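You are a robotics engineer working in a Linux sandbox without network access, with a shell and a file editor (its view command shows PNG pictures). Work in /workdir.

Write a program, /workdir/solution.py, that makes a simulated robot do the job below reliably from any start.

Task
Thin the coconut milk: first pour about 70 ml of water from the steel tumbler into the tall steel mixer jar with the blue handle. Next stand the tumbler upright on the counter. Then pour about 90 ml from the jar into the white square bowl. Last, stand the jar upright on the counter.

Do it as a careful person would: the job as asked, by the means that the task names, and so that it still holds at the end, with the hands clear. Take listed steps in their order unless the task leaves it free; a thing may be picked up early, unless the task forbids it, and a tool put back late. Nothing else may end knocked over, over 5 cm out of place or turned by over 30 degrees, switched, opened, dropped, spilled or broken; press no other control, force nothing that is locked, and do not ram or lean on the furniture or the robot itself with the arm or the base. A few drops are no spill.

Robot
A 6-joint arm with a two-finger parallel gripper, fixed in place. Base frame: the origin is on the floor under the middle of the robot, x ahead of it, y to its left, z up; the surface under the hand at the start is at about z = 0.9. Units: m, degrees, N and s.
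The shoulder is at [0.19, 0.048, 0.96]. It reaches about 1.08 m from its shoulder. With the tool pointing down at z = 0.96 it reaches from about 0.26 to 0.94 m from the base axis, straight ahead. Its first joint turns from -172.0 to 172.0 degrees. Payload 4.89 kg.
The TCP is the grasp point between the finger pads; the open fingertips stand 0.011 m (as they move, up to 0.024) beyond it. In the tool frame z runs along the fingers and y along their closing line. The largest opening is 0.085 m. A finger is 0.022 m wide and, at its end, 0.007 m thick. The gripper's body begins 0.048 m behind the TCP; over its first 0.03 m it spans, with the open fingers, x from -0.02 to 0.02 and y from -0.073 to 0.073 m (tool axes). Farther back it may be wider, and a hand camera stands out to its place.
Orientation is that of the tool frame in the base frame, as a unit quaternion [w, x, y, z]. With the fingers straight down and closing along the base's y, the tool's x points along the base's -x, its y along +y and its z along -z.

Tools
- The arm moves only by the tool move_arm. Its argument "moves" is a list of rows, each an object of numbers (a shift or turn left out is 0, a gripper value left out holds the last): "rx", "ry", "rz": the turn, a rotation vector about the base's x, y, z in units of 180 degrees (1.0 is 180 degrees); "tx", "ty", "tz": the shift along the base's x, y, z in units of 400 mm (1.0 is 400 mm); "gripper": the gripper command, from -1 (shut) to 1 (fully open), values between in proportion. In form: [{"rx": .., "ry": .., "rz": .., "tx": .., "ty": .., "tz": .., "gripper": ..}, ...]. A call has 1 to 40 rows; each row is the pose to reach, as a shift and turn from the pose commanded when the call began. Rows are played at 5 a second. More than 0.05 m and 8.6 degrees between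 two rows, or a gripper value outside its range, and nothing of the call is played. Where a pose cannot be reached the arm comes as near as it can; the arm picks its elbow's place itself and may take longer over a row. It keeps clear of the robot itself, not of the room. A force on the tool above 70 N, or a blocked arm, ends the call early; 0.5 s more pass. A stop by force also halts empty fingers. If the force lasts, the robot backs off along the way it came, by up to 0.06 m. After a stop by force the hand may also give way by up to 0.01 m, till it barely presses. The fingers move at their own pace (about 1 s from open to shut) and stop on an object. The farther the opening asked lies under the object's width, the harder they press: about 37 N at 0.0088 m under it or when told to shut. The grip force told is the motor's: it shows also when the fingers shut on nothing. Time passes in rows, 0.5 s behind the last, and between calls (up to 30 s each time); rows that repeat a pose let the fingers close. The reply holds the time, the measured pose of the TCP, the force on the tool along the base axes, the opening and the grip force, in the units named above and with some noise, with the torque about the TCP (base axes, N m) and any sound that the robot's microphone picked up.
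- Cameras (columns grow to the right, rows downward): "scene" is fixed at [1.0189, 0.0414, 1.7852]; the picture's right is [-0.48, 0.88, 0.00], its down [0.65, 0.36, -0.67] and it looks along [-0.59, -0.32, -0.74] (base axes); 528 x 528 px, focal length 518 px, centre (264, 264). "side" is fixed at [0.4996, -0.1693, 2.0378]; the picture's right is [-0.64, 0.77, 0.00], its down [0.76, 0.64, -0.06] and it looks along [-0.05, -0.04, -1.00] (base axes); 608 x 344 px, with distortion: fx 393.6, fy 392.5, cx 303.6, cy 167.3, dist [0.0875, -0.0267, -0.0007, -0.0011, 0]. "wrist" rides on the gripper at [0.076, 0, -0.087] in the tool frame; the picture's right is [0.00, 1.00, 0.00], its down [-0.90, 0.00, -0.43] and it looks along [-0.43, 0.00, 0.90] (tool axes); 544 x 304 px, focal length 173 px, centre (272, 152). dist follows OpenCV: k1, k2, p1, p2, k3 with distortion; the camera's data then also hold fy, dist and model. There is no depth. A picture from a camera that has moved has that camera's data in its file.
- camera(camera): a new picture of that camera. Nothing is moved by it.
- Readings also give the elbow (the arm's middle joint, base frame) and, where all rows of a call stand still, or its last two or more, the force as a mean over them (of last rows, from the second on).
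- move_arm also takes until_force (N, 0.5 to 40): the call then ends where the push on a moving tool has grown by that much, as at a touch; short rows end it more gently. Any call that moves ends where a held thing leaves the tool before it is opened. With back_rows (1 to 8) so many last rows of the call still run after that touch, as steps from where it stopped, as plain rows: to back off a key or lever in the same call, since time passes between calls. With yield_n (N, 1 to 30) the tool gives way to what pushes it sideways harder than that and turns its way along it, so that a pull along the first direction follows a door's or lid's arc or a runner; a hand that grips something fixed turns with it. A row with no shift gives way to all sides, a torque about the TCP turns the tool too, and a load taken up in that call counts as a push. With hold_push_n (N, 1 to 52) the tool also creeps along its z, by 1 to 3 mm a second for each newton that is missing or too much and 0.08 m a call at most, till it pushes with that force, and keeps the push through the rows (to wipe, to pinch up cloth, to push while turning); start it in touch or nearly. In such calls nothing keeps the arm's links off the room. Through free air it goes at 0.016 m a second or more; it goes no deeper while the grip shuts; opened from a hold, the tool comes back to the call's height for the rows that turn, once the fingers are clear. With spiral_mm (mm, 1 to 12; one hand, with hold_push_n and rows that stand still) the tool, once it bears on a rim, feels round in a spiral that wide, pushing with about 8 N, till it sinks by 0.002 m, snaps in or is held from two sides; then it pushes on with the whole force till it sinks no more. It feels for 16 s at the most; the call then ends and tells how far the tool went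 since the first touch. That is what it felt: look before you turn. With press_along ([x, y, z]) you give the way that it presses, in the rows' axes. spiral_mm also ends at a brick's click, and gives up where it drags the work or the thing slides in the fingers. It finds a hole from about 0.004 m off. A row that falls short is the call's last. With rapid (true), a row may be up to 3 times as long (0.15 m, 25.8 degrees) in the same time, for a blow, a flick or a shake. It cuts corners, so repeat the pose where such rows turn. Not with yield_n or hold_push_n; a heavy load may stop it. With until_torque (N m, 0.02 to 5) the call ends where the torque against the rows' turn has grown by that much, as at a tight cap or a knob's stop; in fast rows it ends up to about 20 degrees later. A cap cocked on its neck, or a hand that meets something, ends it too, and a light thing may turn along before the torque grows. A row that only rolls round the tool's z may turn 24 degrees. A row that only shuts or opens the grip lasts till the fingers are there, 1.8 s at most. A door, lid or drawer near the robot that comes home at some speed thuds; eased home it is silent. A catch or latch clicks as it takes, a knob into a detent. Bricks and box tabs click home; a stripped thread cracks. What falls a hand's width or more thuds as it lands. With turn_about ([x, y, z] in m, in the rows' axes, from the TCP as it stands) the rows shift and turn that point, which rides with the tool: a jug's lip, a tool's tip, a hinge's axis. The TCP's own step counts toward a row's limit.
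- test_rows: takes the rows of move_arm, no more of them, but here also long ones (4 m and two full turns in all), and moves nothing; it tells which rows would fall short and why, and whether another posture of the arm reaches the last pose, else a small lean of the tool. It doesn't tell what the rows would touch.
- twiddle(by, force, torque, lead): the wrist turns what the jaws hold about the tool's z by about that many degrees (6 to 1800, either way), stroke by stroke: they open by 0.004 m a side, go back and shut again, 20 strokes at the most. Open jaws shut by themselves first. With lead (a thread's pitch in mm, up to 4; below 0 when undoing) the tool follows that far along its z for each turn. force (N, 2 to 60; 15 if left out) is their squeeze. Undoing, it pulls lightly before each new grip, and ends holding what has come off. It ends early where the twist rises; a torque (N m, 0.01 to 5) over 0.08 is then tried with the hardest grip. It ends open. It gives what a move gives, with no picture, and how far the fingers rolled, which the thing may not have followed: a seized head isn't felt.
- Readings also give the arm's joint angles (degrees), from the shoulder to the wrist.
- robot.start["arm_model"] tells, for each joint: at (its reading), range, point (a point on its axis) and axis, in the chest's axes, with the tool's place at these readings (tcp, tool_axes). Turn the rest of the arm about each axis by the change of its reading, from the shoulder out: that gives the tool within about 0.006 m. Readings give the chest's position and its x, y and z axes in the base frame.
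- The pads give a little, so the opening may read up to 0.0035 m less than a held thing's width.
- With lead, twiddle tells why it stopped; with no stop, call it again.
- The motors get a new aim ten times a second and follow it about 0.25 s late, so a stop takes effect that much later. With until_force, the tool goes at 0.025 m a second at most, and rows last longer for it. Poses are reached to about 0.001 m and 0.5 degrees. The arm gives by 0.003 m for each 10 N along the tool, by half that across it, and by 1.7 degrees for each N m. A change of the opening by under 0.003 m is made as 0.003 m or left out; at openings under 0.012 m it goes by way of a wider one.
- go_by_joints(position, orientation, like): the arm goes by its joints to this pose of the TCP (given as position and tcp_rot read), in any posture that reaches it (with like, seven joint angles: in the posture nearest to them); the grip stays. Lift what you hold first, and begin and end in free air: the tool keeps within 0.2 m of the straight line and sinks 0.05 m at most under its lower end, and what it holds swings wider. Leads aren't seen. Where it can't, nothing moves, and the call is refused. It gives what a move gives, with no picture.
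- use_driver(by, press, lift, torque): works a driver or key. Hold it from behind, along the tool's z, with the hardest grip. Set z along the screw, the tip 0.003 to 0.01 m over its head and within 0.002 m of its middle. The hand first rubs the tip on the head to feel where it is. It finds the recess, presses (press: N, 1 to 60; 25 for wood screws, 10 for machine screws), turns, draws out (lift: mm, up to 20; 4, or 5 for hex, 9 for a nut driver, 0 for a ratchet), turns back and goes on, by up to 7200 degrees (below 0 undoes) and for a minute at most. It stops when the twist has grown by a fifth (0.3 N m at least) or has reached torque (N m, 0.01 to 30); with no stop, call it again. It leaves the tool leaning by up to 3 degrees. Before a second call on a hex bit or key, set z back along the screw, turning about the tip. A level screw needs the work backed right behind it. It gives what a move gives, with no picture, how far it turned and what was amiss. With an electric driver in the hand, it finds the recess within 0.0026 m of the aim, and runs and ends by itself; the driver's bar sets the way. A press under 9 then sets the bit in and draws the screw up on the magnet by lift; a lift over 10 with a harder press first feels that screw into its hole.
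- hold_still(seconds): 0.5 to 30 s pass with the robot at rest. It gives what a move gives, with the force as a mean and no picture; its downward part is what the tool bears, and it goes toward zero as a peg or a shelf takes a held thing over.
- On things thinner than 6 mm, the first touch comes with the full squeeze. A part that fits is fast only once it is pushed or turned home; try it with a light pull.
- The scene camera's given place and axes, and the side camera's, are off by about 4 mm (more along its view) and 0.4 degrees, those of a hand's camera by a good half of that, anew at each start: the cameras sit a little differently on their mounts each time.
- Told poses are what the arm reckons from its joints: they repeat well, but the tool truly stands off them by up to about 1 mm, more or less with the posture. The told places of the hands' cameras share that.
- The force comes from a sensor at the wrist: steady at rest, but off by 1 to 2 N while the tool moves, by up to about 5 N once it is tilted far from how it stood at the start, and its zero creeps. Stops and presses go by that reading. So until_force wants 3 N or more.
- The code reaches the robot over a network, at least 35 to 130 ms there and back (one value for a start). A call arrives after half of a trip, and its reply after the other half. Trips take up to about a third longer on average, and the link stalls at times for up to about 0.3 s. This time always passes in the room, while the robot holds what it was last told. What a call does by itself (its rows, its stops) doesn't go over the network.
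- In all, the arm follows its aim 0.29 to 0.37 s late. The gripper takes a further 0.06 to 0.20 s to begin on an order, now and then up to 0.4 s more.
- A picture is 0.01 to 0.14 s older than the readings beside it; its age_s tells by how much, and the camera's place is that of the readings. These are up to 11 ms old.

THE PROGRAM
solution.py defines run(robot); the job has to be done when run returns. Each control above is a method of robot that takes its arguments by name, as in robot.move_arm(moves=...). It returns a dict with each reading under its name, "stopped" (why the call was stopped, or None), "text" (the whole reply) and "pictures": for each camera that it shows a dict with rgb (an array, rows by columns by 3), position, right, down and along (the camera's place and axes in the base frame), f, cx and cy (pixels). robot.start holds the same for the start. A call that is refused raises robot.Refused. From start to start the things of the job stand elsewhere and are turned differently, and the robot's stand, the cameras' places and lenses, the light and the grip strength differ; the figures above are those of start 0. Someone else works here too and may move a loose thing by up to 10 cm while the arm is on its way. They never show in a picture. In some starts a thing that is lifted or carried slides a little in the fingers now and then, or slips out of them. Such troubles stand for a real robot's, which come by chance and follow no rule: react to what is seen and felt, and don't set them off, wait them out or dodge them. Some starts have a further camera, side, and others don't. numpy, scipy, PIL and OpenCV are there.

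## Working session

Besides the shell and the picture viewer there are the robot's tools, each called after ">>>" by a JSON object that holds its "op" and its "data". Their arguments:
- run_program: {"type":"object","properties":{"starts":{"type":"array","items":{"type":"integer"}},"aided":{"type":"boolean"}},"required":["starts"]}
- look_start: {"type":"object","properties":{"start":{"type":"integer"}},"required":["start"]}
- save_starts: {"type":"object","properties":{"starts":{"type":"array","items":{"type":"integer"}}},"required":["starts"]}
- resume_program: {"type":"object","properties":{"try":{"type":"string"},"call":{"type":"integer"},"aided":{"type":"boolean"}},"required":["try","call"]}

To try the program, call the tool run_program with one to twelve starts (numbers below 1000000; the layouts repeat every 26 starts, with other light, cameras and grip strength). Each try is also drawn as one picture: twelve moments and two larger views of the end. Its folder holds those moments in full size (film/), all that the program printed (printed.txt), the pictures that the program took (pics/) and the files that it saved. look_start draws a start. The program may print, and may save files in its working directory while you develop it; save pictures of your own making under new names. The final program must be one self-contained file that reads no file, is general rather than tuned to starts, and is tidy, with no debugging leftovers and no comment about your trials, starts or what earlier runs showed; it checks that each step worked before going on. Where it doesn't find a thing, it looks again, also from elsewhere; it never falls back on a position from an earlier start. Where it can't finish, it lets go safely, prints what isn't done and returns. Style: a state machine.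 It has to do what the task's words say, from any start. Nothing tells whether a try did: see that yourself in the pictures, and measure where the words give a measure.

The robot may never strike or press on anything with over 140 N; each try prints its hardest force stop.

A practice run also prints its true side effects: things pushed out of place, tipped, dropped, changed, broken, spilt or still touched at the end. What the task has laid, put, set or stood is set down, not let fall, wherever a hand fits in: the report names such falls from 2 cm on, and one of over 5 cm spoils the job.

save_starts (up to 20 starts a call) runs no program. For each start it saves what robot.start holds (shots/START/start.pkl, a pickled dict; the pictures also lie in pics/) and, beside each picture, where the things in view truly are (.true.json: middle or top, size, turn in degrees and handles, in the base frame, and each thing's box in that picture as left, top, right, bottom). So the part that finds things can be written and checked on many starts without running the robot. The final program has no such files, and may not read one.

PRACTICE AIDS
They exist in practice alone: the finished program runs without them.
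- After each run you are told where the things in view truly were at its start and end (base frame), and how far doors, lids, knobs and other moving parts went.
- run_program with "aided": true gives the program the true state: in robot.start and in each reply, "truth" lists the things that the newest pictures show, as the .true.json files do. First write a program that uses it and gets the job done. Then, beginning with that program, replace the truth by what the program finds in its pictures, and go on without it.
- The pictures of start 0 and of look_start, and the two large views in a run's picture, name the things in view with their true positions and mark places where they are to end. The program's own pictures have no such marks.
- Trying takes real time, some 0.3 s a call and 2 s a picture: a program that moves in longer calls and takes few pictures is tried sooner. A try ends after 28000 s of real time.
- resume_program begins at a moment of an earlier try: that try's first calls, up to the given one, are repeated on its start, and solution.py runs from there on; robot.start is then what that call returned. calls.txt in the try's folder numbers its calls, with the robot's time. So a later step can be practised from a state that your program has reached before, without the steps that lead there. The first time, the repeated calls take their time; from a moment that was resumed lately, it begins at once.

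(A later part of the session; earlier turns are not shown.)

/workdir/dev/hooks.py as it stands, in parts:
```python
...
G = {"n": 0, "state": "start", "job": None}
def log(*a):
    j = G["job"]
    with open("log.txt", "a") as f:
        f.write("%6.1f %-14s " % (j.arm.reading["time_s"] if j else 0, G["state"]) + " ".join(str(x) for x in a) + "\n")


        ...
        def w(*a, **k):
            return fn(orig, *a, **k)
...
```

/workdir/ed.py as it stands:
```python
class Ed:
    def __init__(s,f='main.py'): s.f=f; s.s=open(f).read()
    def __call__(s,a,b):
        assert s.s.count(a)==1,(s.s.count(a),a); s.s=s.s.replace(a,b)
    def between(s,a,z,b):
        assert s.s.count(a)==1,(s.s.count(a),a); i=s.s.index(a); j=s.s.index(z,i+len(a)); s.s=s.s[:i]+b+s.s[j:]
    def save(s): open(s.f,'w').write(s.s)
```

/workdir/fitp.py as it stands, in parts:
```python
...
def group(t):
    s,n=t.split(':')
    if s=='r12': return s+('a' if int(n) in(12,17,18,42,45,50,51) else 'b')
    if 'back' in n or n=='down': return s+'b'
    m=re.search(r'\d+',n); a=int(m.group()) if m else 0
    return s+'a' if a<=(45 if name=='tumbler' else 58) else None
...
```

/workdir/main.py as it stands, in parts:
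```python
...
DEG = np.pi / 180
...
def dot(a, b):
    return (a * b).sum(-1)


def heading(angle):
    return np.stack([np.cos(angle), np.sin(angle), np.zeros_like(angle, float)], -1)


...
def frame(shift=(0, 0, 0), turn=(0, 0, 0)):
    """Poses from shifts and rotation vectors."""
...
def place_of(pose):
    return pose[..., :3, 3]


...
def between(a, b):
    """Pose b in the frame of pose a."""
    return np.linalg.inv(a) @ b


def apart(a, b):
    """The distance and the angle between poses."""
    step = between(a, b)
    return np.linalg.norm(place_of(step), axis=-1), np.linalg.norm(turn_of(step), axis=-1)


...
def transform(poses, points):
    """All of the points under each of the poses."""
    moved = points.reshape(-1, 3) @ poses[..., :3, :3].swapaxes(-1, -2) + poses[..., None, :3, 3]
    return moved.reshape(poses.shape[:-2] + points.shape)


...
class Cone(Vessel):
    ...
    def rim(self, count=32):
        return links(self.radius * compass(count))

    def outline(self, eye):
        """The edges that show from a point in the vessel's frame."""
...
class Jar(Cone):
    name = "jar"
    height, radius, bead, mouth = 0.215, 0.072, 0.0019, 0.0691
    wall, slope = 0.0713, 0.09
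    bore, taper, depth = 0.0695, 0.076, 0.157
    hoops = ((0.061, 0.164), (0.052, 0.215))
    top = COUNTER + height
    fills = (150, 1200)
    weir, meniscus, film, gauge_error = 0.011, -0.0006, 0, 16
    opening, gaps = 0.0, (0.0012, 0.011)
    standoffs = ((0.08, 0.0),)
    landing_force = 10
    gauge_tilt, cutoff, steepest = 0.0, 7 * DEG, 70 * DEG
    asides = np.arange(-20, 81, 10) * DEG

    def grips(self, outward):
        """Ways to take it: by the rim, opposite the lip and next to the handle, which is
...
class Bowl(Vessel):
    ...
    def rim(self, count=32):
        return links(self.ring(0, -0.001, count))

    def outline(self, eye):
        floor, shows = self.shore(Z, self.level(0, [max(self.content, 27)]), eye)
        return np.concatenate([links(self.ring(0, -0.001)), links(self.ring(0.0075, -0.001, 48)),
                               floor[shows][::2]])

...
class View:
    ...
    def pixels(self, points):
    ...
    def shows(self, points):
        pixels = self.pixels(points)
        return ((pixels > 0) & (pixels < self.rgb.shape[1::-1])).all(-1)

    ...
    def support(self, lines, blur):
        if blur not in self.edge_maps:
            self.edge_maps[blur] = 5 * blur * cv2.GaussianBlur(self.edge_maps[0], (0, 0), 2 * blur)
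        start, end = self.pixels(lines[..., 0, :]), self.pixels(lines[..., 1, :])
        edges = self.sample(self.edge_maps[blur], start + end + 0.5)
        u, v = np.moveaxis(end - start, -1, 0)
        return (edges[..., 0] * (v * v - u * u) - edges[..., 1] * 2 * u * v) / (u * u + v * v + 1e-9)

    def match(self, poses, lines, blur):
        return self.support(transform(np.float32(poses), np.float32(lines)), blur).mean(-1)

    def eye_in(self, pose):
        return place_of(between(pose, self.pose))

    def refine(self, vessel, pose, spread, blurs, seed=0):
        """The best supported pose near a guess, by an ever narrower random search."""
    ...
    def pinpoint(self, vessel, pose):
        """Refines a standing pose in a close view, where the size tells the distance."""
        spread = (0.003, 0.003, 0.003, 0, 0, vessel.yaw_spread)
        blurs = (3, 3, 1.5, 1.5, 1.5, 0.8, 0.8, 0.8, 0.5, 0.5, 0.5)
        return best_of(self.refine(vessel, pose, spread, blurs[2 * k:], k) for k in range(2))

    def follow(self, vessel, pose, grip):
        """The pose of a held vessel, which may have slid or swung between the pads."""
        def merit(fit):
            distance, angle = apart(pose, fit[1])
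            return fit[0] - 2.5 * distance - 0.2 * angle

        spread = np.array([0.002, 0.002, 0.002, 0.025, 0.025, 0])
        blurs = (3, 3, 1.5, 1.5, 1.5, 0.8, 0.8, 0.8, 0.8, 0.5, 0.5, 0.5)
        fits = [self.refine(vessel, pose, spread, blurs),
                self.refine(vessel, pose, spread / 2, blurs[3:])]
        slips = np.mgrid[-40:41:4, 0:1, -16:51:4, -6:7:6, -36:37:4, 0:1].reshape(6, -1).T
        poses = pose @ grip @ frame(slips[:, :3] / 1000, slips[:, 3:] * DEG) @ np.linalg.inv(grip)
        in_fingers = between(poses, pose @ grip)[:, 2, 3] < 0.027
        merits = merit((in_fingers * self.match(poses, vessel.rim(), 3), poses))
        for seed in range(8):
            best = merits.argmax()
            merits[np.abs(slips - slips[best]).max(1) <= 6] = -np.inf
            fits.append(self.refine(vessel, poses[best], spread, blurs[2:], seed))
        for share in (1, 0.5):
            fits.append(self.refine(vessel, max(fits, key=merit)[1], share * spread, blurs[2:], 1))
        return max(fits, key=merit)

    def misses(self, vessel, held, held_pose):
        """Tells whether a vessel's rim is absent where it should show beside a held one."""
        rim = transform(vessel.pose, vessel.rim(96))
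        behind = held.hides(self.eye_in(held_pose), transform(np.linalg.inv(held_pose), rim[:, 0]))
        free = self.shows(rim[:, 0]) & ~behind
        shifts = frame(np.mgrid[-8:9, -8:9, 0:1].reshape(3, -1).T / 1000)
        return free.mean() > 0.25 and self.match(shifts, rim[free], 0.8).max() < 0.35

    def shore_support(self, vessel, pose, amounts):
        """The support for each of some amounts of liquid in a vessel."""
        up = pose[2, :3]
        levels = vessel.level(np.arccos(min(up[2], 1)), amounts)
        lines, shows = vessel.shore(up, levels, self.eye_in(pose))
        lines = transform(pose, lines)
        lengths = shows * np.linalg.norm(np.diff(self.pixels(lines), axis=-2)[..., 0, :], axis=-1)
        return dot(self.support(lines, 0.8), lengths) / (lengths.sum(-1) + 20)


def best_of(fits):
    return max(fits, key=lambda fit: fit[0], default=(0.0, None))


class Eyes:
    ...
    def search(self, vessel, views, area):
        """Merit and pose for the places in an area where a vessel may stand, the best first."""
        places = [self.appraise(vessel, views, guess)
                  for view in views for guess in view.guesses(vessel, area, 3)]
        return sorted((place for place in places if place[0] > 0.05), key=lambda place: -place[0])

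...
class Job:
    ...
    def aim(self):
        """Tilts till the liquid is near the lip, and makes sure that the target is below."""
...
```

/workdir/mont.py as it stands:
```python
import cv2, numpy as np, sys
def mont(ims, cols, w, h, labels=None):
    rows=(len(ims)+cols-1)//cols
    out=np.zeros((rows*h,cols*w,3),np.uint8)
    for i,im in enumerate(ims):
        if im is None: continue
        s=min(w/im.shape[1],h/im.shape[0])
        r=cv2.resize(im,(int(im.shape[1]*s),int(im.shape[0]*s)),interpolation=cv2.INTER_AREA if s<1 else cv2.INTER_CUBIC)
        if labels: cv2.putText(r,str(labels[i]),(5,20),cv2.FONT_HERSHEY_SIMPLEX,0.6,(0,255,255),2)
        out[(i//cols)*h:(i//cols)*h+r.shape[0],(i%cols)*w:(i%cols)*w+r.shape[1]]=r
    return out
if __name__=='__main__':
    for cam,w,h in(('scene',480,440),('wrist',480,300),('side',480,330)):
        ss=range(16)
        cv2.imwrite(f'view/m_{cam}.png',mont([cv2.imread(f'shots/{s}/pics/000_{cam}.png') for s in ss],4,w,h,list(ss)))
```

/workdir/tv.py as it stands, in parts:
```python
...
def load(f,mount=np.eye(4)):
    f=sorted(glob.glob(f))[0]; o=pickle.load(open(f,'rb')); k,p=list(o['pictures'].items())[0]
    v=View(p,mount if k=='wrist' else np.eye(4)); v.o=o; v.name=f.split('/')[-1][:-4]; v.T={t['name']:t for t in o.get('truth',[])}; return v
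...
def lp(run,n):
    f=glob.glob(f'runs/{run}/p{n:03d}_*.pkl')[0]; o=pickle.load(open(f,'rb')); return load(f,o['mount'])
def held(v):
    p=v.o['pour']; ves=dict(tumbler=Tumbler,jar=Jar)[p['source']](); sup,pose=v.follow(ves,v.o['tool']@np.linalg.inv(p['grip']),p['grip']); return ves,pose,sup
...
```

View /workdir/view/a.png

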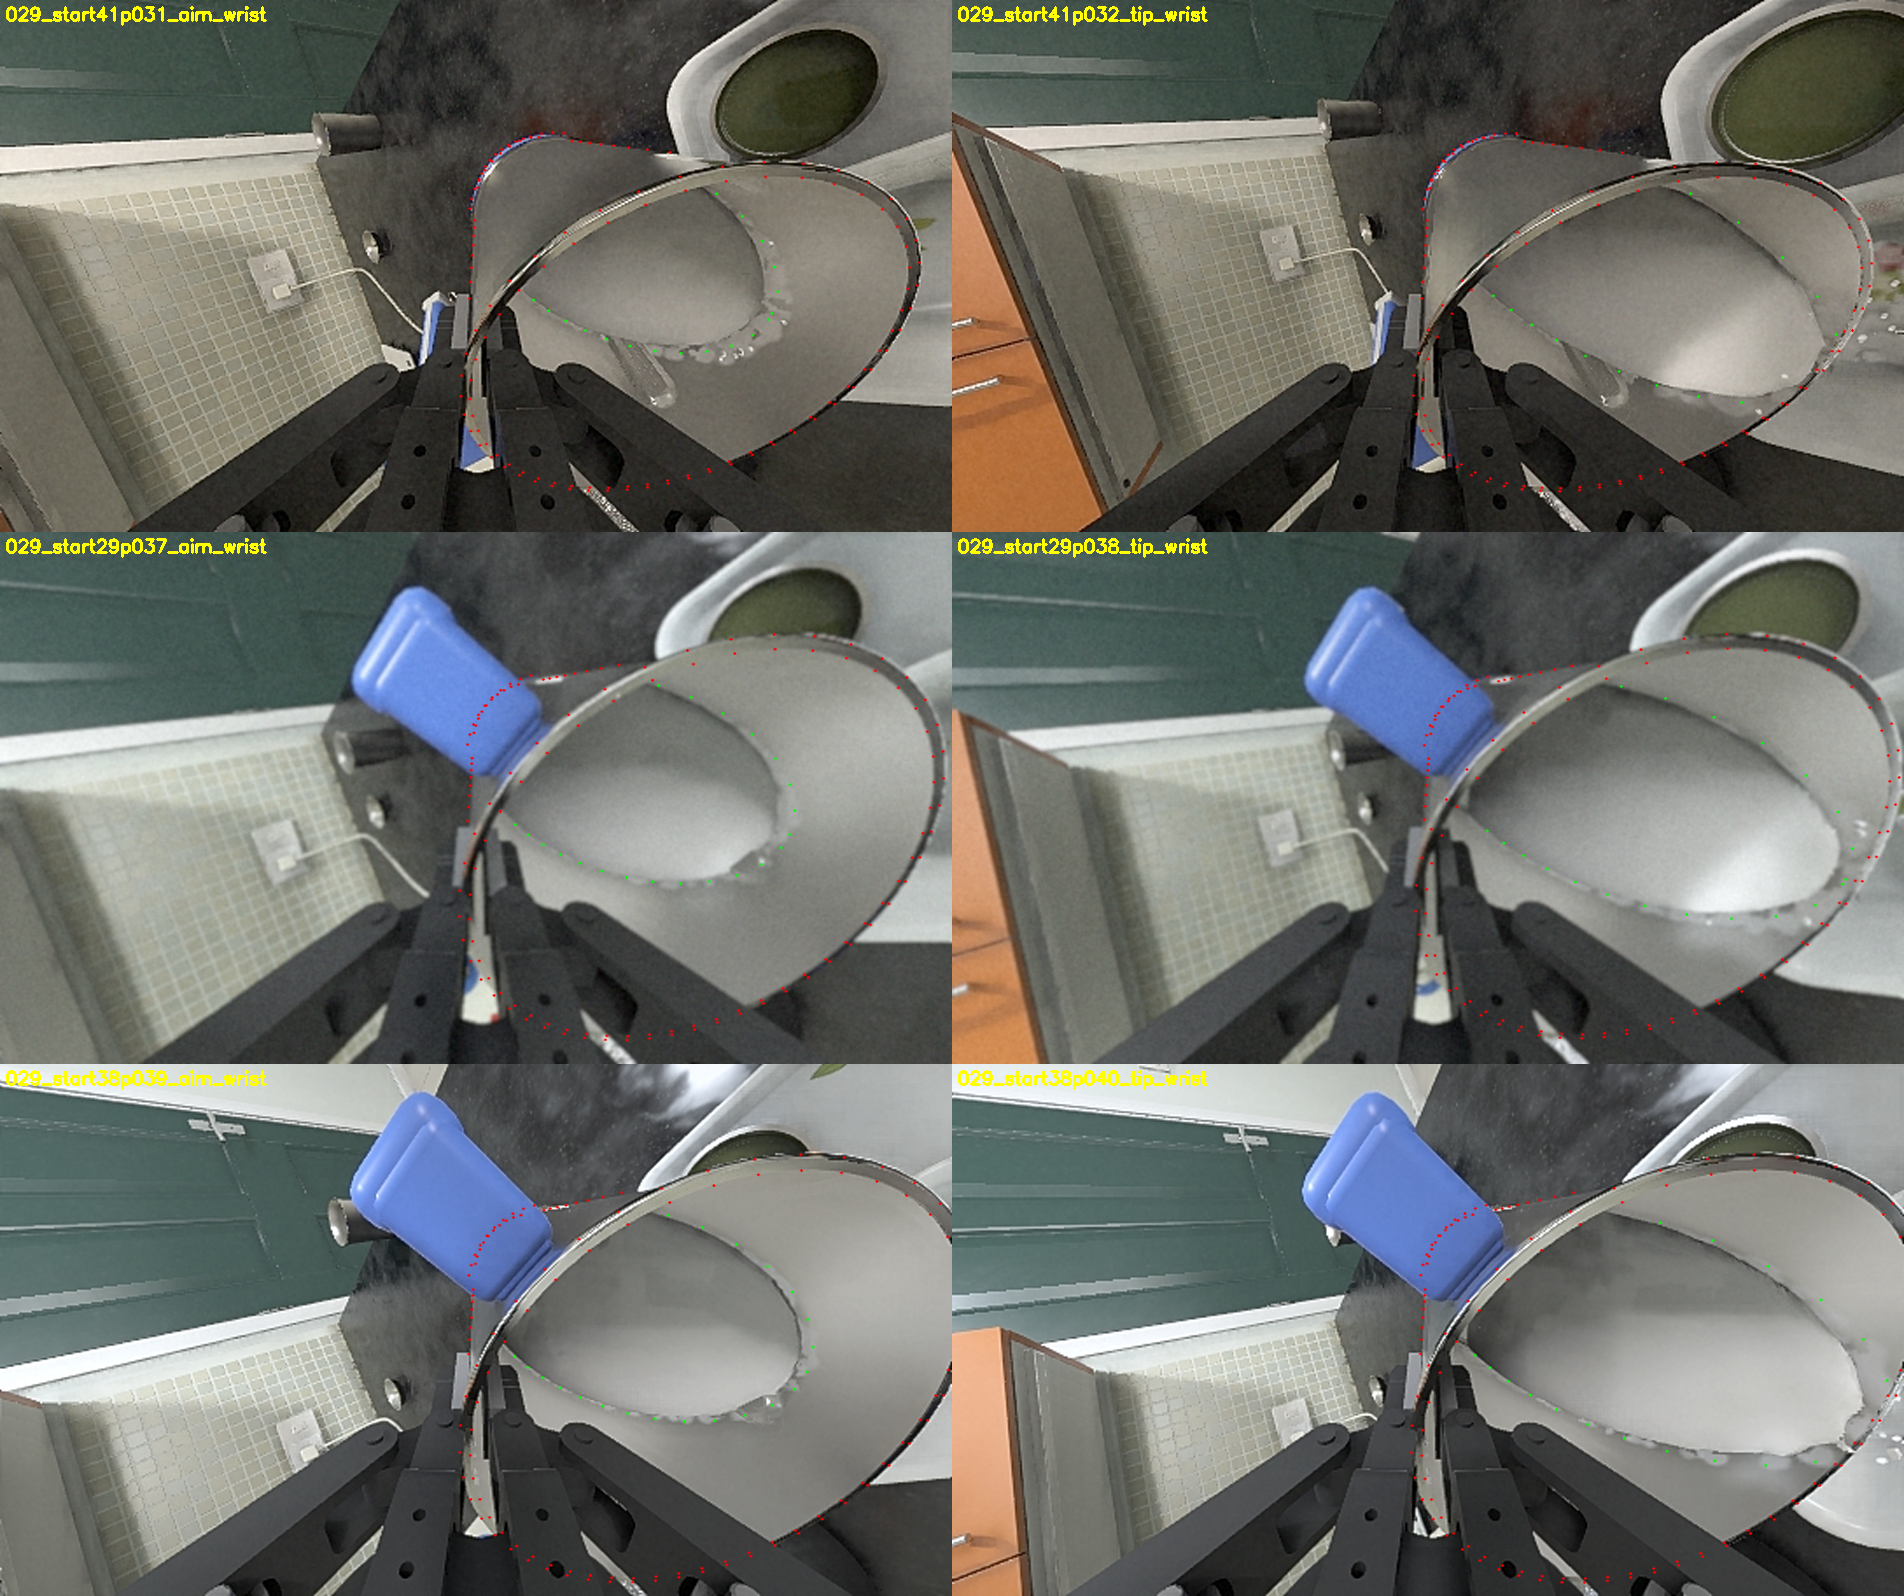

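```bash
cd /workdir && cat t_follow3.py; ls runs | tr '\n' ' '; ls runs/0{18,19,20,21,22,29}*/p*_{lift,carry,measure,aim,tip,set_down}_wrist.pkl 2>/dev/null | wc -l
```

```text
from tv import *
import os,main
from multiprocessing import Pool
def cases(name):
    cf=f'dev/follow_{name}.pkl'
    if os.path.exists(cf): return pickle.load(open(cf,'rb'))
    out=[]
    for f in sorted(glob.glob('runs/01[34689]_*/p*_wrist.pkl')):
        if not any(k in f for k in ('lift','aim')): continue
        run,n=f.split('/')[1],int(f.split('/')[-1][1:4]); v=lp(run,n)
        if v.o['pour']['source']!=name: continue
        ves,pose,sup=held(v); best=(sup,pose)
        for k in range(10):
            best=best_of([best,v.refine(ves,best[1],np.array([.002,.002,.002,.03,.03,0])*(1+k%2),(3,3,1.5,1.5,1.5,1.5,.8,.8,.8,.8,.5,.5,.5,.5),k+5)])
        out.append((run,n,best))
    pickle.dump(out,open(cf,'wb')); return out
def one(c):
    run,n,best=c; v=lp(run,n); ves=dict(tumbler=Tumbler,jar=Jar)[v.o['pour']['source']](); rng=np.random.default_rng(n+len(run)+int(run[:3])); res=[]
    for k in range(5):
        a=1 if k else 0
        slip=frame(a*np.array([rng.uniform(-.012,.012),0,rng.uniform(-.02,.008)]),a*np.array([rng.uniform(-2,2)*DEG,rng.uniform(-12,12)*DEG,0]))
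        g1=between(best[1],v.o['tool']); p0=best[1]@g1@slip@np.linalg.inv(g1)
        t0=time.process_time(); s,p=v.follow(ves,p0,between(p0,v.o['tool'])); dt=time.process_time()-t0
        res.append((float(np.arccos(min(1,p[:3,2]@best[1][:3,2]))/DEG),s-best[0],dt,f'{run}:{n}'))
    return res
if __name__=='__main__':
  cv2.setNumThreads(1)
  for name in sys.argv[1:]:
    cs=cases(name)
    R=sum(Pool(2).map(one,cs),[])
    e=np.array([r[0] for r in R])
    print(name,len(e),'>0.5:',(e>.5).sum(),'>1.5:',(e>1.5).sum(),'cpu %.2f'%np.mean([r[2] for r in R]),[(r[3],round(r[0],1),round(r[1],2)) for r in R if r[0]>1.5][:14])
002_start0 003_start0 003_start1 004_start11 005_start11 006_start11 007_start11 008_start11 009_start11 010_start0 010_start11 010_start5 010_start9 012_start11 013_start0 013_start9 014_start1 014_start2 014_start3 014_start4 015_start3 016_start10 016_start6 016_start7 016_start8 017_start7 018_start12 018_start13 018_start14 018_start15 019_start0 019_start1 019_start2 019_start9 020_start1 020_start12 020_start15 020_start9 021_start9 022_start12 022_start15 022_start5 022_start6 022_start8 023_start12 024_start12 025_start12 026_start12 027_start12 028_start12 029_start27 029_start29 029_start30 029_start31 029_start33 029_start38 029_start40 029_start41 604
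```

```bash
cd /workdir && cat > d_make.py <<'E'
from tv import *
from multiprocessing import Pool
SP=np.array([.002,.002,.002,.025,.025,0]); BL=(3,3,1.5,1.5,1.5,.8,.8,.8,.8,.5,.5,.5)
def one(f):
    run,n=f.split('/')[1],int(f.split('/')[-1][1:4]); v=lp(run,n); p=v.o['pour']
    ves=dict(tumbler=Tumbler,jar=Jar)[p['source']]()
    if run=='029_start38' and n>=45: p['grip']=lp(run,44).o['pour']['grip']
    p0=v.o['tool']@np.linalg.inv(p['grip'])
    if run=='029_start38' and n>=45: best=v.refine(ves,p0,SP/2,BL[3:])
    else: best=v.follow(ves,p0,p['grip'])
    for k in range(3): best=best_of([best,v.refine(ves,best[1],SP/2,BL[4:],k+5)])
    rng=np.random.default_rng(n); alts=[]; g=between(best[1],v.o['tool'])
    for k in range(14):
        slip=frame(rng.uniform((-.03,-.003,-.016),(.03,.003,.025)),rng.uniform((-14,-25,0),(14,25,0))*DEG)
        a=v.refine(ves,best[1]@g@slip@np.linalg.inv(g),SP,BL,k); alts.append(v.refine(ves,a[1],SP,BL[2:],k)[1])
    return dict(run=run,n=n,name=ves.name,state=v.name[5:-6],pose=best[1],sup=best[0],alts=alts,p0=p0,grip=p['grip'])
if __name__=='__main__':
    cv2.setNumThreads(1)
    fs=[f for r in ('014','016','018','019','020','021','022','029') for f in sorted(glob.glob(f'runs/{r}_*/p*_wrist.pkl')) if any(k in f for k in ('lift','carry','measure','aim','tip','set_down'))]
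    pickle.dump(Pool(2).map(one,fs,8),open('dev/held.pkl','wb')); print(len(fs))
E
time OMP_NUM_THREADS=1 python3 d_make.py
```

```text
Still running in the background as job /tmp/bash_jobs.1000/819bb6767174 (pid 7059).
```

```bash
cd /workdir && cat > d_score.py <<'E'
from tv import *
from multiprocessing import Pool
def feats(v,ves,pose):
    L=transform(pose,ves.outline(v.eye_in(pose))); px=v.pixels(L); ln=np.linalg.norm(px[:,1]-px[:,0],axis=-1)
    return v.support(L,0.5),v.support(L,0.8),ln,v.shows(L[:,0])
def one(d):
    v=lp(d['run'],d['n']); ves=dict(tumbler=Tumbler,jar=Jar)[d['name']]()
    return [feats(v,ves,p) for p in [d['pose']]+d['alts']]
if __name__=='__main__':
    cv2.setNumThreads(1)
    D=pickle.load(open('dev/held.pkl','rb')); pickle.dump(Pool(2).map(one,D,8),open('dev/feats.pkl','wb'))
E
time OMP_NUM_THREADS=1 python3 d_score.py; cat > d_eval.py <<'E'
from tv import *
D=pickle.load(open('dev/held.pkl','rb')); F=pickle.load(open('dev/feats.pkl','rb'))
V={'mean':lambda s,s8,l,sh:s.mean(),'sum':lambda s,s8,l,sh:s.sum()/260,'rim':lambda s,s8,l,sh:s[:192].mean(),
 'len':lambda s,s8,l,sh:(s*l).sum()/l.sum(),'lenrim':lambda s,s8,l,sh:(s*l)[:192].sum()/l[:192].sum(),
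 'lensum':lambda s,s8,l,sh:(s*l).sum()/l[:192].sum(),'sqrtsum':lambda s,s8,l,sh:(s*l**.5).sum()/(l[:192]**.5).sum(),
 'lensum8':lambda s,s8,l,sh:(s8*l).sum()/l[:192].sum(),'clipsum':lambda s,s8,l,sh:np.clip(s,-.2,.5).sum()/260*2,'cliplensum':lambda s,s8,l,sh:(np.clip(s,-.2,.5)*l).sum()/l[:192].sum()*2}
for name in ('jar','tumbler'):
  for k,fn in V.items():
    m=[]
    for d,f in zip(D,F):
        if d['name']!=name: continue
        sc=np.array([fn(*x) for x in f]); P=np.array([d['pose']]+d['alts'])
        ang=np.arccos(np.minimum(P[:,:3,2]@P[0,:3,2],1))/DEG; dist=np.linalg.norm(P[:,:3,3]-P[0,:3,3],axis=1)
        false=(ang>4)|(dist>0.008)
        if false.any(): m.append((sc[false].max()/sc[~false].max(),sc[0],f"{d['run']}:{d['n']}"))
    r=np.array([x[0] for x in m]); print(name,'%-10s'%k,len(m),np.percentile(r,[50,90,99,100]).round(2),'true',np.percentile([x[1] for x in m],[0,5,50]).round(2),[x[2] for x in sorted(m)[-3:]])
E
python3 d_eval.py
```

```text
jar mean       432 [0.66 0.84 1.01 1.12] true [0.25 0.3  0.43] ['029_start38:40', '020_start12:27', '029_start38:45']
jar sum        432 [0.65 0.76 0.91 0.97] true [0.26 0.31 0.45] ['020_start12:27', '029_start38:45', '016_start8:30']
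jar rim        432 [0.56 0.71 0.85 0.92] true [0.27 0.33 0.41] ['029_start38:33', '018_start13:32', '016_start10:45']
jar len        432 [0.57 0.7  0.81 0.85] true [0.33 0.38 0.47] ['020_start15:34', '019_start9:50', '029_start29:34']
jar lenrim     432 [0.6  0.78 0.89 0.99] true [0.32 0.39 0.46] ['020_start1:47', '016_start10:47', '016_start10:45']
jar lensum     432 [0.59 0.73 0.85 0.98] true [0.38 0.43 0.53] ['029_start29:34', '029_start29:35', '020_start15:34']
jar sqrtsum    432 [0.59 0.7  0.82 0.93] true [0.36 0.42 0.55] ['029_start29:34', '019_start9:50', '020_start15:34']
jar lensum8    432 [0.62 0.75 0.89 0.99] true [0.49 0.56 0.69] ['029_start29:34', '029_start29:35', '020_start15:34']
jar clipsum    432 [0.68 0.8  0.93 0.99] true [0.34 0.41 0.55] ['016_start8:30', '019_start9:44', '029_start29:34']
jar cliplensum 432 [0.63 0.77 0.9  0.98] true [0.49 0.56 0.65] ['020_start15:34', '029_start29:34', '029_start29:35']
tumbler mean       367 [0.52 0.62 0.72 0.75] true [0.52 0.61 0.72] ['029_start29:17', '022_start8:6', '014_start3:34']
tumbler sum        367 [0.5  0.59 0.69 0.73] true [0.47 0.56 0.67] ['029_start29:22', '029_start29:17', '029_start29:19']
tumbler rim        367 [0.51 0.6  0.67 0.69] true [0.54 0.65 0.78] ['029_start29:22', '022_start6:14', '018_start15:6']
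tumbler len        367 [0.51 0.6  0.66 0.69] true [0.55 0.64 0.77] ['029_start30:6', '016_start7:22', '022_start6:14']
tumbler lenrim     367 [0.54 0.62 0.68 0.71] true [0.54 0.65 0.78] ['029_start29:17', '019_start0:12', '022_start6:14']
tumbler lensum     367 [0.52 0.61 0.67 0.69] true [0.57 0.69 0.82] ['022_start6:14', '029_start29:22', '029_start29:17']
tumbler sqrtsum    367 [0.5  0.59 0.66 0.67] true [0.58 0.7  0.84] ['029_start29:21', '029_start29:19', '016_start7:22']
tumbler lensum8    367 [0.6  0.68 0.73 0.76] true [0.73 0.85 0.98] ['018_start13:15', '029_start29:17', '029_start29:22']
tumbler clipsum    367 [0.62 0.71 0.81 0.83] true [0.59 0.67 0.76] ['016_start7:13', '029_start29:22', '016_start7:19']
tumbler cliplensum 367 [0.63 0.72 0.77 0.85] true [0.76 0.83 0.93] ['029_start29:19', '014_start3:15', '018_start14:18']
real	0m41.305s
user	1m15.806s
sys	0m4.519s
```

```bash
cd /workdir && cat > d_prec.py <<'E'
from tv import *
from multiprocessing import Pool
SP=np.array([.002,.002,.002,.025,.025,0]); BL=(3,3,1.5,1.5,1.5,.8,.8,.8,.8,.5,.5,.5)
def refine(self,vessel,pose,spread,blurs,seed,power):
    lines=vessel.outline(self.eye_in(pose)); px=self.pixels(transform(pose,lines)); w=np.linalg.norm(px[:,1]-px[:,0],axis=-1)**power; w/=w.sum()
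    m=lambda poses,blur:self.support(transform(np.float32(poses),np.float32(lines)),blur)@w
    random=np.random.default_rng(seed); mean,scatter=np.zeros(6),np.diag(spread)
    for blur in blurs:
        steps=mean+random.standard_normal((160,6))@scatter
        best=steps[np.argsort(-m(pose@frame(steps[:,:3],steps[:,3:]),blur))[:16]]
        offsets=best-(mean+best.mean(0))/2
        scatter=np.linalg.qr(np.vstack([0.23*offsets,0.39*scatter]),mode="r"); mean=best.mean(0)
    pose=pose@frame(mean[:3],mean[3:]); return float(m(pose,blurs[-1])),pose
VAR=[(0,BL[2:]),(0.5,BL[2:]),(1,BL[2:]),(0,(1.5,)*3+(.8,)*7),(0.5,(1.5,)*3+(.8,)*7),(1,(1.5,)*3+(.8,)*7)]
def one(d):
    v=lp(d['run'],d['n']); ves=Jar(); rng=np.random.default_rng(d['n']); out=[]
    p0=d['pose']@frame(rng.normal(0,.001,3),rng.normal(0,.6*DEG,3)*(1,1,0)); am=np.arange(300,560,.5)
    for power,bl in VAR:
        fits=[refine(v,ves,p0,SP,bl,k,power) for k in range(2)]
        for share in (1,.5): fits.append(refine(v,ves,best_of(fits)[1],share*SP,bl,3,power))
        s,p=best_of(fits); ss=v.shore_support(ves,p,am); out.append((s,p,am[ss.argmax()],ss.max()))
    return dict(d,out=out,tool=v.o['tool'],rounds=v.o['pour']['rounds'],az=v.o['pour']['azimuth'])
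if __name__=='__main__':
    cv2.setNumThreads(1)
    D=[d for d in pickle.load(open('dev/held.pkl','rb')) if d['name']=='jar' and d['state'] in ('measure','aim','tip')]
    pickle.dump(Pool(2).map(one,D,8),open('dev/prec.pkl','wb'))
E
time OMP_NUM_THREADS=1 python3 d_prec.py; cat > d_prec2.py <<'E'
from tv import *
from collections import defaultdict
D=pickle.load(open('dev/prec.pkl','rb')); G=defaultdict(list)
for d in D:
    if d['state']=='measure': G[d['run'],d['rounds'],d['tool'].tobytes()].append(d)
for k in range(len(D[0]['out'])):
    st=[];sv=[];full=[];sx=[];ss=[]
    for (run,rounds,_),g in G.items():
        if len(g)<3: continue
        P=np.array([d['out'][k][1] for d in g]); t=P[:,:3,2]@heading(g[0]['az'])/DEG; x=P[:,:3,2]@heading(g[0]['az']+np.pi/2)/DEG
        a=[d['out'][k][2] for d in g]; st.append(t.std(ddof=1)); sx.append(x.std(ddof=1)); sv.append(np.std(a,ddof=1)); ss+=[d['out'][k][3] for d in g]
        if not rounds and np.median(a)>480: full.append(np.median(a))
    r=lambda a:np.r_[np.sqrt(np.mean(np.square(a))),np.percentile(a,[50,90])].round(2)
    print(k,len(st),'tilt',r(st),'side',r(sx),'ml',r(sv),'full %.1f %.1f'%(np.mean(full),np.std(full)),'shore %.3f'%np.mean(ss))
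E
python3 d_prec2.py
```

```text
0 66 tilt [0.15 0.06 0.23] side [0.12 0.05 0.19] ml [4.82 1.04 4.83] full 511.1 6.1 shore 0.560
1 66 tilt [0.16 0.05 0.25] side [0.13 0.05 0.25] ml [5.16 0.87 5.85] full 511.8 6.2 shore 0.558
2 66 tilt [0.16 0.05 0.24] side [0.14 0.05 0.26] ml [6.59 0.95 7.27] full 512.6 6.6 shore 0.553
3 66 tilt [0.14 0.04 0.19] side [0.13 0.05 0.23] ml [4.93 0.81 5.18] full 510.6 5.7 shore 0.561
4 66 tilt [0.12 0.05 0.17] side [0.11 0.06 0.2 ] ml [4.1  1.21 5.03] full 511.4 6.0 shore 0.557
5 66 tilt [0.13 0.05 0.22] side [0.1  0.05 0.19] ml [5.72 1.04 5.21] full 512.8 6.0 shore 0.550
real	6m7.091s
user	10m51.443s
sys	0m5.290s
```

```bash
cd /workdir && cat > t_amounts.py <<'E'
import glob,re,sys
for f in sorted(glob.glob('runs/0*/log.txt')):
    run=f.split('/')[1]
    if int(run[:3])<int(sys.argv[1]): continue
    out=[];on=False
    for l in open(f):
        m=re.search(r'schedule content (\S+) missing (\S+) from \S+ brim (\S+) \[(.*)\]',l)
        if m:
            on=float(m.group(1))>280
            if on: out.append('\n     C%s M%s aim[%s] [%s]'%(m.group(1),m.group(2),aim,' '.join(m.group(4).split()[:3])))
        m=re.search(r'(tip|aim) +#\d+ follow sup (\S+) d \[.*?\] \[ *(\S+) +(\S+) .*gap \S+ (\S+)',l)
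        if m and m.group(1)=='aim': aim='%s %s %sN'%(m.group(3),m.group(4),m.group(5))
        elif m and on: out.append('sag %s'%m.group(4))
        m=re.search(r'(measure|check_amount) +done.*poured (\S+)',l)
        if m and on: out.append('-> %s'%m.group(2))
        m=re.search(r'shore bowl (\S+)',l)
        if m: out.append('BOWL %.0f'%(float(m.group(1))+(9.4 if int(run[:3])<29 else 0)))
    if out: print(run,*out)
E
python3 t_amounts.py 14
```

```text
014_start1 BOWL 99
014_start2 BOWL 105
014_start3 BOWL 125
014_start4 BOWL 120
016_start10 
     C490.5 M90.0 aim[-0.47 -3.59 18.2N] [61.3 63.43 65.13] sag -0.62 sag 0.09 -> 90.0 BOWL 103
016_start7 
     C471.5 M90.0 aim[-0.24 -1.47 34.0N] [61.92 64.08 65.82] sag -0.49 sag -0.19 -> 94.0 BOWL 122
016_start8 
     C467.0 M90.0 aim[0.24 -3.44 36.9N] [62.06 64.24 65.98] sag -0.38 sag 0.07 -> 77.5 
     C375.0 M12.5 aim[0.24 -3.44 36.9N] [64.84 65.38 65.81] sag -0.2 sag -0.05 -> 104.0 BOWL 148
018_start12 
     C514.0 M90.0 aim[-3.29 -3.27 19.2N] [61.18 63.27 64.95] sag 0.13 sag -0.53 -> 93.5 BOWL 92
018_start13 
     C506.0 M90.0 aim[2.91 -1.81 22.3N] [61.43 63.54 65.22] sag -0.4 sag -0.23 -> 90.0 BOWL 90
018_start14 
     C514.0 M90.0 aim[-0.01 -1.83 40.2N] [61.18 63.27 64.95] sag -0.34 sag 0.2 -> 81.0 BOWL 89
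018_start15 
     C513.0 M90.0 aim[-0.01 -1.82 40.8N] [61.21 63.3 64.98] sag 0.15 sag 0.05 -> 86.5 BOWL 94
019_start0 
     C511.0 M90.0 aim[2.73 -2.01 32.8N] [61.44 63.54 65.22] sag 0.1 sag 0.35 -> 107.0 BOWL 110
019_start1 
     C518.0 M90.0 aim[0.17 -1.77 25.9N] [61.22 63.31 64.98] sag -0.16 sag -0.06 -> 89.5 BOWL 95
019_start2 
     C507.5 M90.0 aim[1.31 -1.98 28.0N] [61.55 63.66 65.35] sag -0.11 sag -0.36 -> 96.0 BOWL 106
019_start9 
     C508.5 M90.0 aim[-2.53 -4.12 18.0N] [61.52 63.63 65.31] sag -0.31 sag -1.02 -> 62.0 
     C416.5 M28.0 aim[-0.45 -2.46 16.8N] [64.29 65.19 65.91] sag -0.59 sag -0.84 -> 112.5 BOWL 123
020_start1 
     C447.5 M90.0 aim[0.23 -1.89 25.8N] [63.51 65.74 67.51] sag 0.05 sag -0.08 -> 100.0 BOWL 108 
     C355.5 M80.8 aim[-0.68 -1.43 23.7N] [66.68 68.87 70.63] sag -0.1 sag 0.08 -> 197.0 BOWL 215
020_start12 
     C449.0 M90.0 aim[-0.85 -2.03 20.2N] [63.46 65.68 67.46] sag -0.3 sag -0.03 -> 109.5 BOWL 111 
     C357.0 M76.5 aim[0.14 -5.08 18.1N] [66.61 68.7 70.37] sag -0.39 sag -0.46 -> 191.0 BOWL 211
020_start15 
     C444.5 M90.0 aim[-0.07 -1.71 41.2N] [63.62 65.84 67.63] sag 0.32 sag 0.1 -> 104.5 BOWL 103 
     C352.5 M83.8 aim[-0.41 -1.45 38.5N] [66.8 69.07 70.89] sag -0.84 sag -0.59 -> 181.0 BOWL 208
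021_start9 
     C435.5 M90.0 aim[-2.16 -2.95 17.2N] [63.74 65.98 67.77] sag -0.27 sag -1.3 -> 82.0 BOWL 91
022_start5 
     C515.0 M90.0 aim[2.02 -1.59 26.2N] [61.14 63.23 64.89] sag -0.4 sag -0.51 -> 92.0 BOWL 89
022_start6 
     C521.0 M90.0 aim[-1.27 -1.87 34.3N] [60.95 63.03 64.68] sag -0.1 sag 0.01 -> 85.5 BOWL 83
022_start8 
     C513.5 M90.0 aim[-0.06 -1.83 34.8N] [61.19 63.28 64.94] sag 0.09 sag 0.06 -> 86.0 BOWL 93
029_start27 
     C515.0 M90.0 aim[0.78 -2.27 21.0N] [61.19 63.24 64.87] sag -0.09 sag 0.07 -> 89.0 BOWL 90
029_start29 
     C498.0 M90.0 aim[-1.04 -2.31 17.8N] [61.73 63.81 65.47] sag -0.76 sag -0.72 -> 48.0 
     C408.0 M42.0 aim[-0.14 -2.47 17.9N] [64.53 65.74 66.71] sag -2.05 sag -2.38 -> 75.0 BOWL 86
029_start30 
     C509.0 M90.0 aim[0.45 -2.1 22.1N] [61.38 63.44 65.08] sag 0.03 sag 0.1 -> 90.0 BOWL 93
029_start31 
     C517.0 M90.0 aim[0.27 -1.41 35.3N] [61.13 63.17 64.8] sag -0.12 sag -0.52 -> 93.0 BOWL 94
029_start33 
     C512.0 M90.0 aim[0.33 -1.62 35.0N] [61.29 63.34 64.98] sag -0.28 sag -0.06 -> 83.5 BOWL 79
029_start38 
     C510.0 M90.0 aim[-0.92 -1.82 32.4N] [61.35 63.4 65.05] sag 0.21 sag -0.26 -> 90.0 BOWL 86
029_start40 
     C515.5 M90.0 aim[-2.89 -1.66 24.9N] [61.18 63.22 64.85] sag 0.15 sag -0.34 -> 89.0 BOWL 92
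029_start41 
     C504.5 M90.0 aim[2.42 -2.68 19.3N] [61.53 63.59 65.24] sag 0.47 sag 0.02 -> 99.0 BOWL 108
```

```bash
cd /workdir && cat > d_still.py <<'E'
from tv import *
import re
from multiprocessing import Pool
am=np.arange(400,580,.5)
def one(run):
    txt=open(f'runs/{run}/log.txt').read(); out=[]
    w=re.findall(r'measure +done.*full (\S+) model \S+ poured (\S+)',txt)
    water=[float(p) for f,p in w if float(f)<280]; full=[float(f) for f,p in w if float(f)>280]
    if not water or not full: return None
    b=re.findall(r'shore bowl (\S+)',txt)
    for n in re.findall(r'reach +#(\d+) sight jar',txt)[-2:]:
        v=lp(run,int(n)); j=Jar(); s,p=v.pinpoint(j,v.o['vessels']['jar']); ss=v.shore_support(j,p,am); out+=[am[ss.argmax()],ss.max()]
    g=v.o['pour']['grip']; s,p5=v.follow(j,frame(place_of(p),v.o['pour']['yaw']*Z),g); ss=v.shore_support(j,p5,am); out+=[am[ss.argmax()],*(p5[2,:2]/DEG)]
    return run,np.array([water[-1],full[0]]+out+[float(b[0])+(9.4 if run<'029' else 0) if b else 0])
if __name__=='__main__':
    cv2.setNumThreads(1)
    runs=[f.split('/')[1] for r in ('018','019','022','029') for f in sorted(glob.glob(f'runs/{r}_*/log.txt'))]
    R=[r for r in Pool(2).map(one,runs) if r]
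    for run,a in R: print(run.ljust(12),a.round(2))
    A=np.array([a for _,a in R]); print(A.mean(0).round(2),A.std(0).round(2)); print((A-A[:,:1]).std(0).round(1))
E
OMP_NUM_THREADS=1 python3 d_still.py
```

```text
018_start12  [ 65.5  514.   501.     0.67 514.5    0.46 515.    -0.12  -0.11  91.9 ]
018_start13  [ 71.   506.   508.5    0.71 510.5    0.43 509.5    0.09   0.02  90.4 ]
018_start14  [ 68.5  514.   503.     0.61 516.5    0.39 518.    -0.07   0.01  88.9 ]
018_start15  [ 71.   513.   495.     0.54 504.     0.38 510.5   -0.38   0.08  94.4 ]
019_start0   [ 68.   511.   406.5    0.53 417.5    0.39 417.     0.07   0.23 109.9 ]
019_start1   [ 69.   518.   409.     0.57 414.     0.43 417.5   -0.27  -0.2   95.4 ]
019_start2   [ 66.   507.5  404.5    0.63 409.     0.43 411.    -0.13   0.14 106.4 ]
019_start9   [ 69.5  508.5  400.     0.54 400.     0.44 400.    -0.27  -0.14 123.4 ]
022_start5   [ 68.   515.   428.     0.54 437.     0.47 431.5    0.14  -0.21  88.9 ]
022_start6   [ 70.   521.   429.5    0.57 438.     0.4  442.     0.02   0.25  82.9 ]
022_start8   [ 69.5  513.5  401.     0.7  419.     0.47 422.5   -0.37  -0.08  92.9 ]
029_start27  [ 67.5  515.   497.5    0.62 513.     0.49 514.     0.07   0.25  89.5 ]
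029_start29  [ 68.   498.   495.     0.47 506.     0.35 512.    -0.42   0.13  86.  ]
029_start30  [ 67.   509.   503.5    0.66 514.     0.46 513.    -0.14  -0.63  93.  ]
029_start31  [ 71.5  517.   506.5    0.76 517.     0.48 516.5    0.03   0.02  94.  ]
029_start33  [ 67.5  512.   503.5    0.57 502.5    0.46 507.5   -0.22   0.14  79.  ]
029_start38  [ 69.   510.   500.5    0.73 506.5    0.53 513.    -0.34   0.12  86.5 ]
029_start40  [ 69.   515.5  512.     0.62 526.5    0.43 524.5    0.11  -0.11  92.  ]
029_start41  [ 66.5  504.5  497.     0.67 479.     0.42 477.    -0.37  -0.27 108.  ]
[ 68.53 511.71 468.5    0.62 476.03   0.44 477.47  -0.14  -0.02  94.39] [ 1.63  5.21 44.49  0.08 44.97  0.04 45.26  0.19  0.21 10.34]
[ 0.   5.  44.5  1.6 44.9  1.6 45.2  1.6  1.6 10.6]
```

```bash
cd /workdir && cat > d_brink.py <<'E'
from tv import *
import re
D=pickle.load(open('dev/held.pkl','rb')); am=np.arange(380,600,.5); seen=set(); A=[]
for d in D:
    if d['name']!='jar' or d['state']!='aim' or d['run']<'018' or d['run'] in seen: continue
    seen.add(d['run']); v=lp(d['run'],d['n']); ss=v.shore_support(Jar(),d['pose'],am)
    txt=open(f"runs/{d['run']}/log.txt").read(); b=re.findall(r'shore bowl (\S+)',txt)
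    if not b: continue
    sag=[float(x) for x in re.findall(r'tip +#(?:%d|%d) follow sup \S+ d \[.*?\] \[ *\S+ +(\S+)'%(d['n']+1,d['n']+2),txt)]
    full=v.o['pour']['full']; a=[full,am[ss.argmax()]-full,ss.max(),*sag,float(b[0])+(9.4 if d['run']<'029' else 0)-(5 if d['run'][:3] in('019','020') else 0)]
    print(d['run'].ljust(12),np.round(a,2))
    if d['run'] not in ('019_start9','029_start29'): A.append(a)
A=np.array(A); print(np.corrcoef(A.T)[-1].round(2),A.std(0).round(2))
E
python3 d_brink.py
```

```text
018_start12  [514.   -42.     0.77   0.13  -0.53  91.9 ]
018_start13  [506.   -24.5    0.76  -0.4   -0.23  90.4 ]
018_start14  [514.   -34.     0.71  -0.34   0.2   88.9 ]
018_start15  [513.   -43.     0.51   0.15   0.05  94.4 ]
019_start0   [511.   -42.     0.46   0.1    0.35 104.9 ]
019_start1   [518.   -39.5    0.72  -0.16  -0.06  90.4 ]
019_start2   [507.5  -46.5    0.59  -0.11  -0.36 101.4 ]
019_start9   [508.5  -57.     0.67  -0.31  -1.02 118.4 ]
020_start1   [447.5  -37.     0.67   0.05  -0.08 103.4 ]
020_start12  [449.   -49.     0.7   -0.3   -0.03 105.9 ]
020_start15  [444.5  -49.5    0.58   0.32   0.1   97.9 ]
021_start9   [435.5  -19.     0.8   -0.27  -1.3   90.9 ]
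022_start5   [515.   -51.     0.65  -0.4   -0.51  88.9 ]
022_start6   [521.   -46.     0.54  -0.1    0.01  82.9 ]
022_start8   [513.5  -41.     0.6    0.09   0.06  92.9 ]
029_start27  [515.   -37.5    0.61  -0.09   0.07  89.5 ]
029_start29  [498.   -49.5    0.56  -0.76  -0.72  86.  ]
029_start30  [509.   -50.     0.66   0.03   0.1   93.  ]
029_start31  [517.   -55.     0.59  -0.12  -0.52  94.  ]
029_start33  [512.   -50.5    0.69  -0.28  -0.06  79.  ]
029_start38  [510.   -37.     0.84   0.21  -0.26  86.5 ]
029_start40  [515.5  -41.5    0.66   0.15  -0.34  92.  ]
029_start41  [504.5  -50.5    0.65   0.47   0.02 108.  ]
[-0.42 -0.18 -0.29  0.41  0.19  1.  ] [27.29  8.67  0.09  0.24  0.35  7.35]
```

```bash
cd /workdir && cat > _a.py <<'E'
from ed import Ed
rep=Ed('main.py')
rep('''    def eye_in(self, pose):''','''    def trace(self, lines, blur, shows=True):
        """The support of a curve, in which each line counts by its length in the picture."""
        lengths = shows * np.linalg.norm(np.diff(self.pixels(lines), axis=-2)[..., 0, :], axis=-1)
        return dot(self.support(lines, blur), lengths), lengths.sum(-1)

    def eye_in(self, pose):''')
rep.between('''        """The pose of a held vessel, which may''','''    def misses''','''        """Merit and pose of a held vessel, which may have slid or swung between the pads."""
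        def doubt(poses):
            distance, angle = apart(pose, poses)
            return 2.5 * distance + 0.2 * angle

        def fit(guess, share, first, seed=0):
            spread = share * np.array([0.002, 0.002, 0.002, 0.025, 0.025, 0])
            blurs = (3, 3, 1.5, 1.5, 1.5, 0.8, 0.8, 0.8, 0.8, 0.5, 0.5, 0.5)[first:]
            _, found = self.refine(vessel, guess, spread, blurs, seed)
            support, length = self.trace(transform(found, vessel.outline(self.eye_in(found))), 0.5)
            return support / length - doubt(found), found

        fits = [fit(pose, 1, 0), fit(pose, 0.5, 3)]
        slips = np.mgrid[-40:41:4, 0:1, -16:51:4, -6:7:6, -36:37:4, 0:1].reshape(6, -1).T
        poses = pose @ grip @ frame(slips[:, :3] / 1000, slips[:, 3:] * DEG) @ np.linalg.inv(grip)
        in_fingers = between(poses, pose @ grip)[:, 2, 3] < 0.027
        merits = in_fingers * self.match(poses, vessel.rim(), 3) - doubt(poses)
        for seed in range(8):
            best = merits.argmax()
            merits[np.abs(slips - slips[best]).max(1) <= 6] = -np.inf
            fits.append(fit(poses[best], 1, 2, seed))
        for share in (1, 0.5):
            fits.append(fit(best_of(fits)[1], share, 2, 1))
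        return best_of(fits)

''')
rep.between('''        lines = transform(pose, lines)
        lengths''','''

def best_of''','''        support, length = self.trace(transform(pose, lines), 0.8, shows)
        return support / (length + 20)
''')
rep('''        """The support of a curve, in which each line counts by its length in the picture."""''','''        """The support summed along a curve in the picture, and the curve's length there."""''')
rep('0.011, -0.0006, 0, 16','0.011, -0.0007, 0, 16')
rep.save()
E
python3 _a.py; cat > d_chain.py <<'E'
from tv import *
from multiprocessing import Pool
def one(d):
    v=lp(d['run'],d['n']); ves=dict(tumbler=Tumbler,jar=Jar)[d['name']](); out=[]
    for g in (d['grip'],v.o['pour'].get('planned_grip',d['grip'])):
        out.append(v.follow(ves,v.o['tool']@np.linalg.inv(g),g))
    out.append(best_of(out)); am=np.arange(300,560,.5); res=[]
    for s,p in out:
        ss=v.shore_support(ves,p,am) if d['name']=='jar' and d['state']=='measure' else am*0; res.append((s,p,am[ss.argmax()],ss.max()))
    return dict(d,out=res,tool=v.o['tool'],rounds=v.o['pour']['rounds'],az=v.o['pour']['azimuth'])
if __name__=='__main__':
    cv2.setNumThreads(1)
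    D=[d for d in pickle.load(open('dev/held.pkl','rb')) if d['name']=='jar' or d['state']!='measure' and d['run']>'02']
    R=Pool(2).map(one,D,8); pickle.dump([r for r in R if r['name']=='jar'],open('dev/prec.pkl','wb'))
    for name in('jar','tumbler'):
      for k in range(3):
        e=[(round(float(np.arccos(min(1,r['out'][k][1][:3,2]@r['pose'][:3,2]))/DEG),1),round(float(r['out'][k][0]),2),f"{r['run']}:{r['n']}") for r in R if r['name']==name]
        print(name,k,np.percentile([x[0] for x in e],[50,90,99]),sorted(e)[-4:],min(x[1] for x in e))
E
time OMP_NUM_THREADS=1 python3 d_chain.py; python3 d_prec2.py
```

```text
jar 0 [0.  0.2 0.8] [(0.9, 0.37, '029_start29:49'), (0.9, 0.44, '016_start10:52'), (1.1, 0.38, '020_start15:34'), (1.4, 0.42, '029_start38:49')] 0.33
jar 1 [0.1   0.4   1.683] [(1.9, 0.4, '029_start38:45'), (1.9, 0.42, '029_start38:46'), (2.0, 0.4, '029_start38:47'), (2.0, 0.4, '029_start38:49')] 0.26
jar 2 [0.    0.2   0.869] [(0.9, 0.44, '016_start10:52'), (1.1, 0.38, '020_start15:34'), (1.2, 0.37, '020_start15:19'), (1.4, 0.42, '029_start38:49')] 0.33
tumbler 0 [0.  0.2 0.7] [(0.3, 0.77, '029_start33:14'), (0.6, 0.62, '029_start38:6'), (0.7, 0.63, '022_start6:15'), (0.7, 0.71, '022_start12:7')] 0.54
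tumbler 1 [0.1   0.28  0.898] [(0.6, 0.63, '022_start6:15'), (0.7, 0.71, '022_start12:7'), (0.7, 0.73, '029_start31:7'), (1.8, 0.57, '029_start29:22')] 0.54
tumbler 2 [0.  0.2 0.7] [(0.3, 0.77, '029_start33:14'), (0.6, 0.62, '029_start38:6'), (0.7, 0.63, '022_start6:15'), (0.7, 0.71, '022_start12:7')] 0.54
0 66 tilt [0.13 0.04 0.25] side [0.15 0.04 0.31] ml [4.   1.1  5.97] full 511.3 6.5 shore 0.562
1 66 tilt [0.16 0.04 0.19] side [0.16 0.05 0.3 ] ml [6.87 1.04 5.92] full 511.1 6.7 shore 0.561
2 66 tilt [0.13 0.04 0.25] side [0.15 0.04 0.31] ml [4.02 1.24 5.97] full 511.3 6.5 shore 0.562
real	7m37.557s
user	14m40.529s
sys	0m18.149s
```

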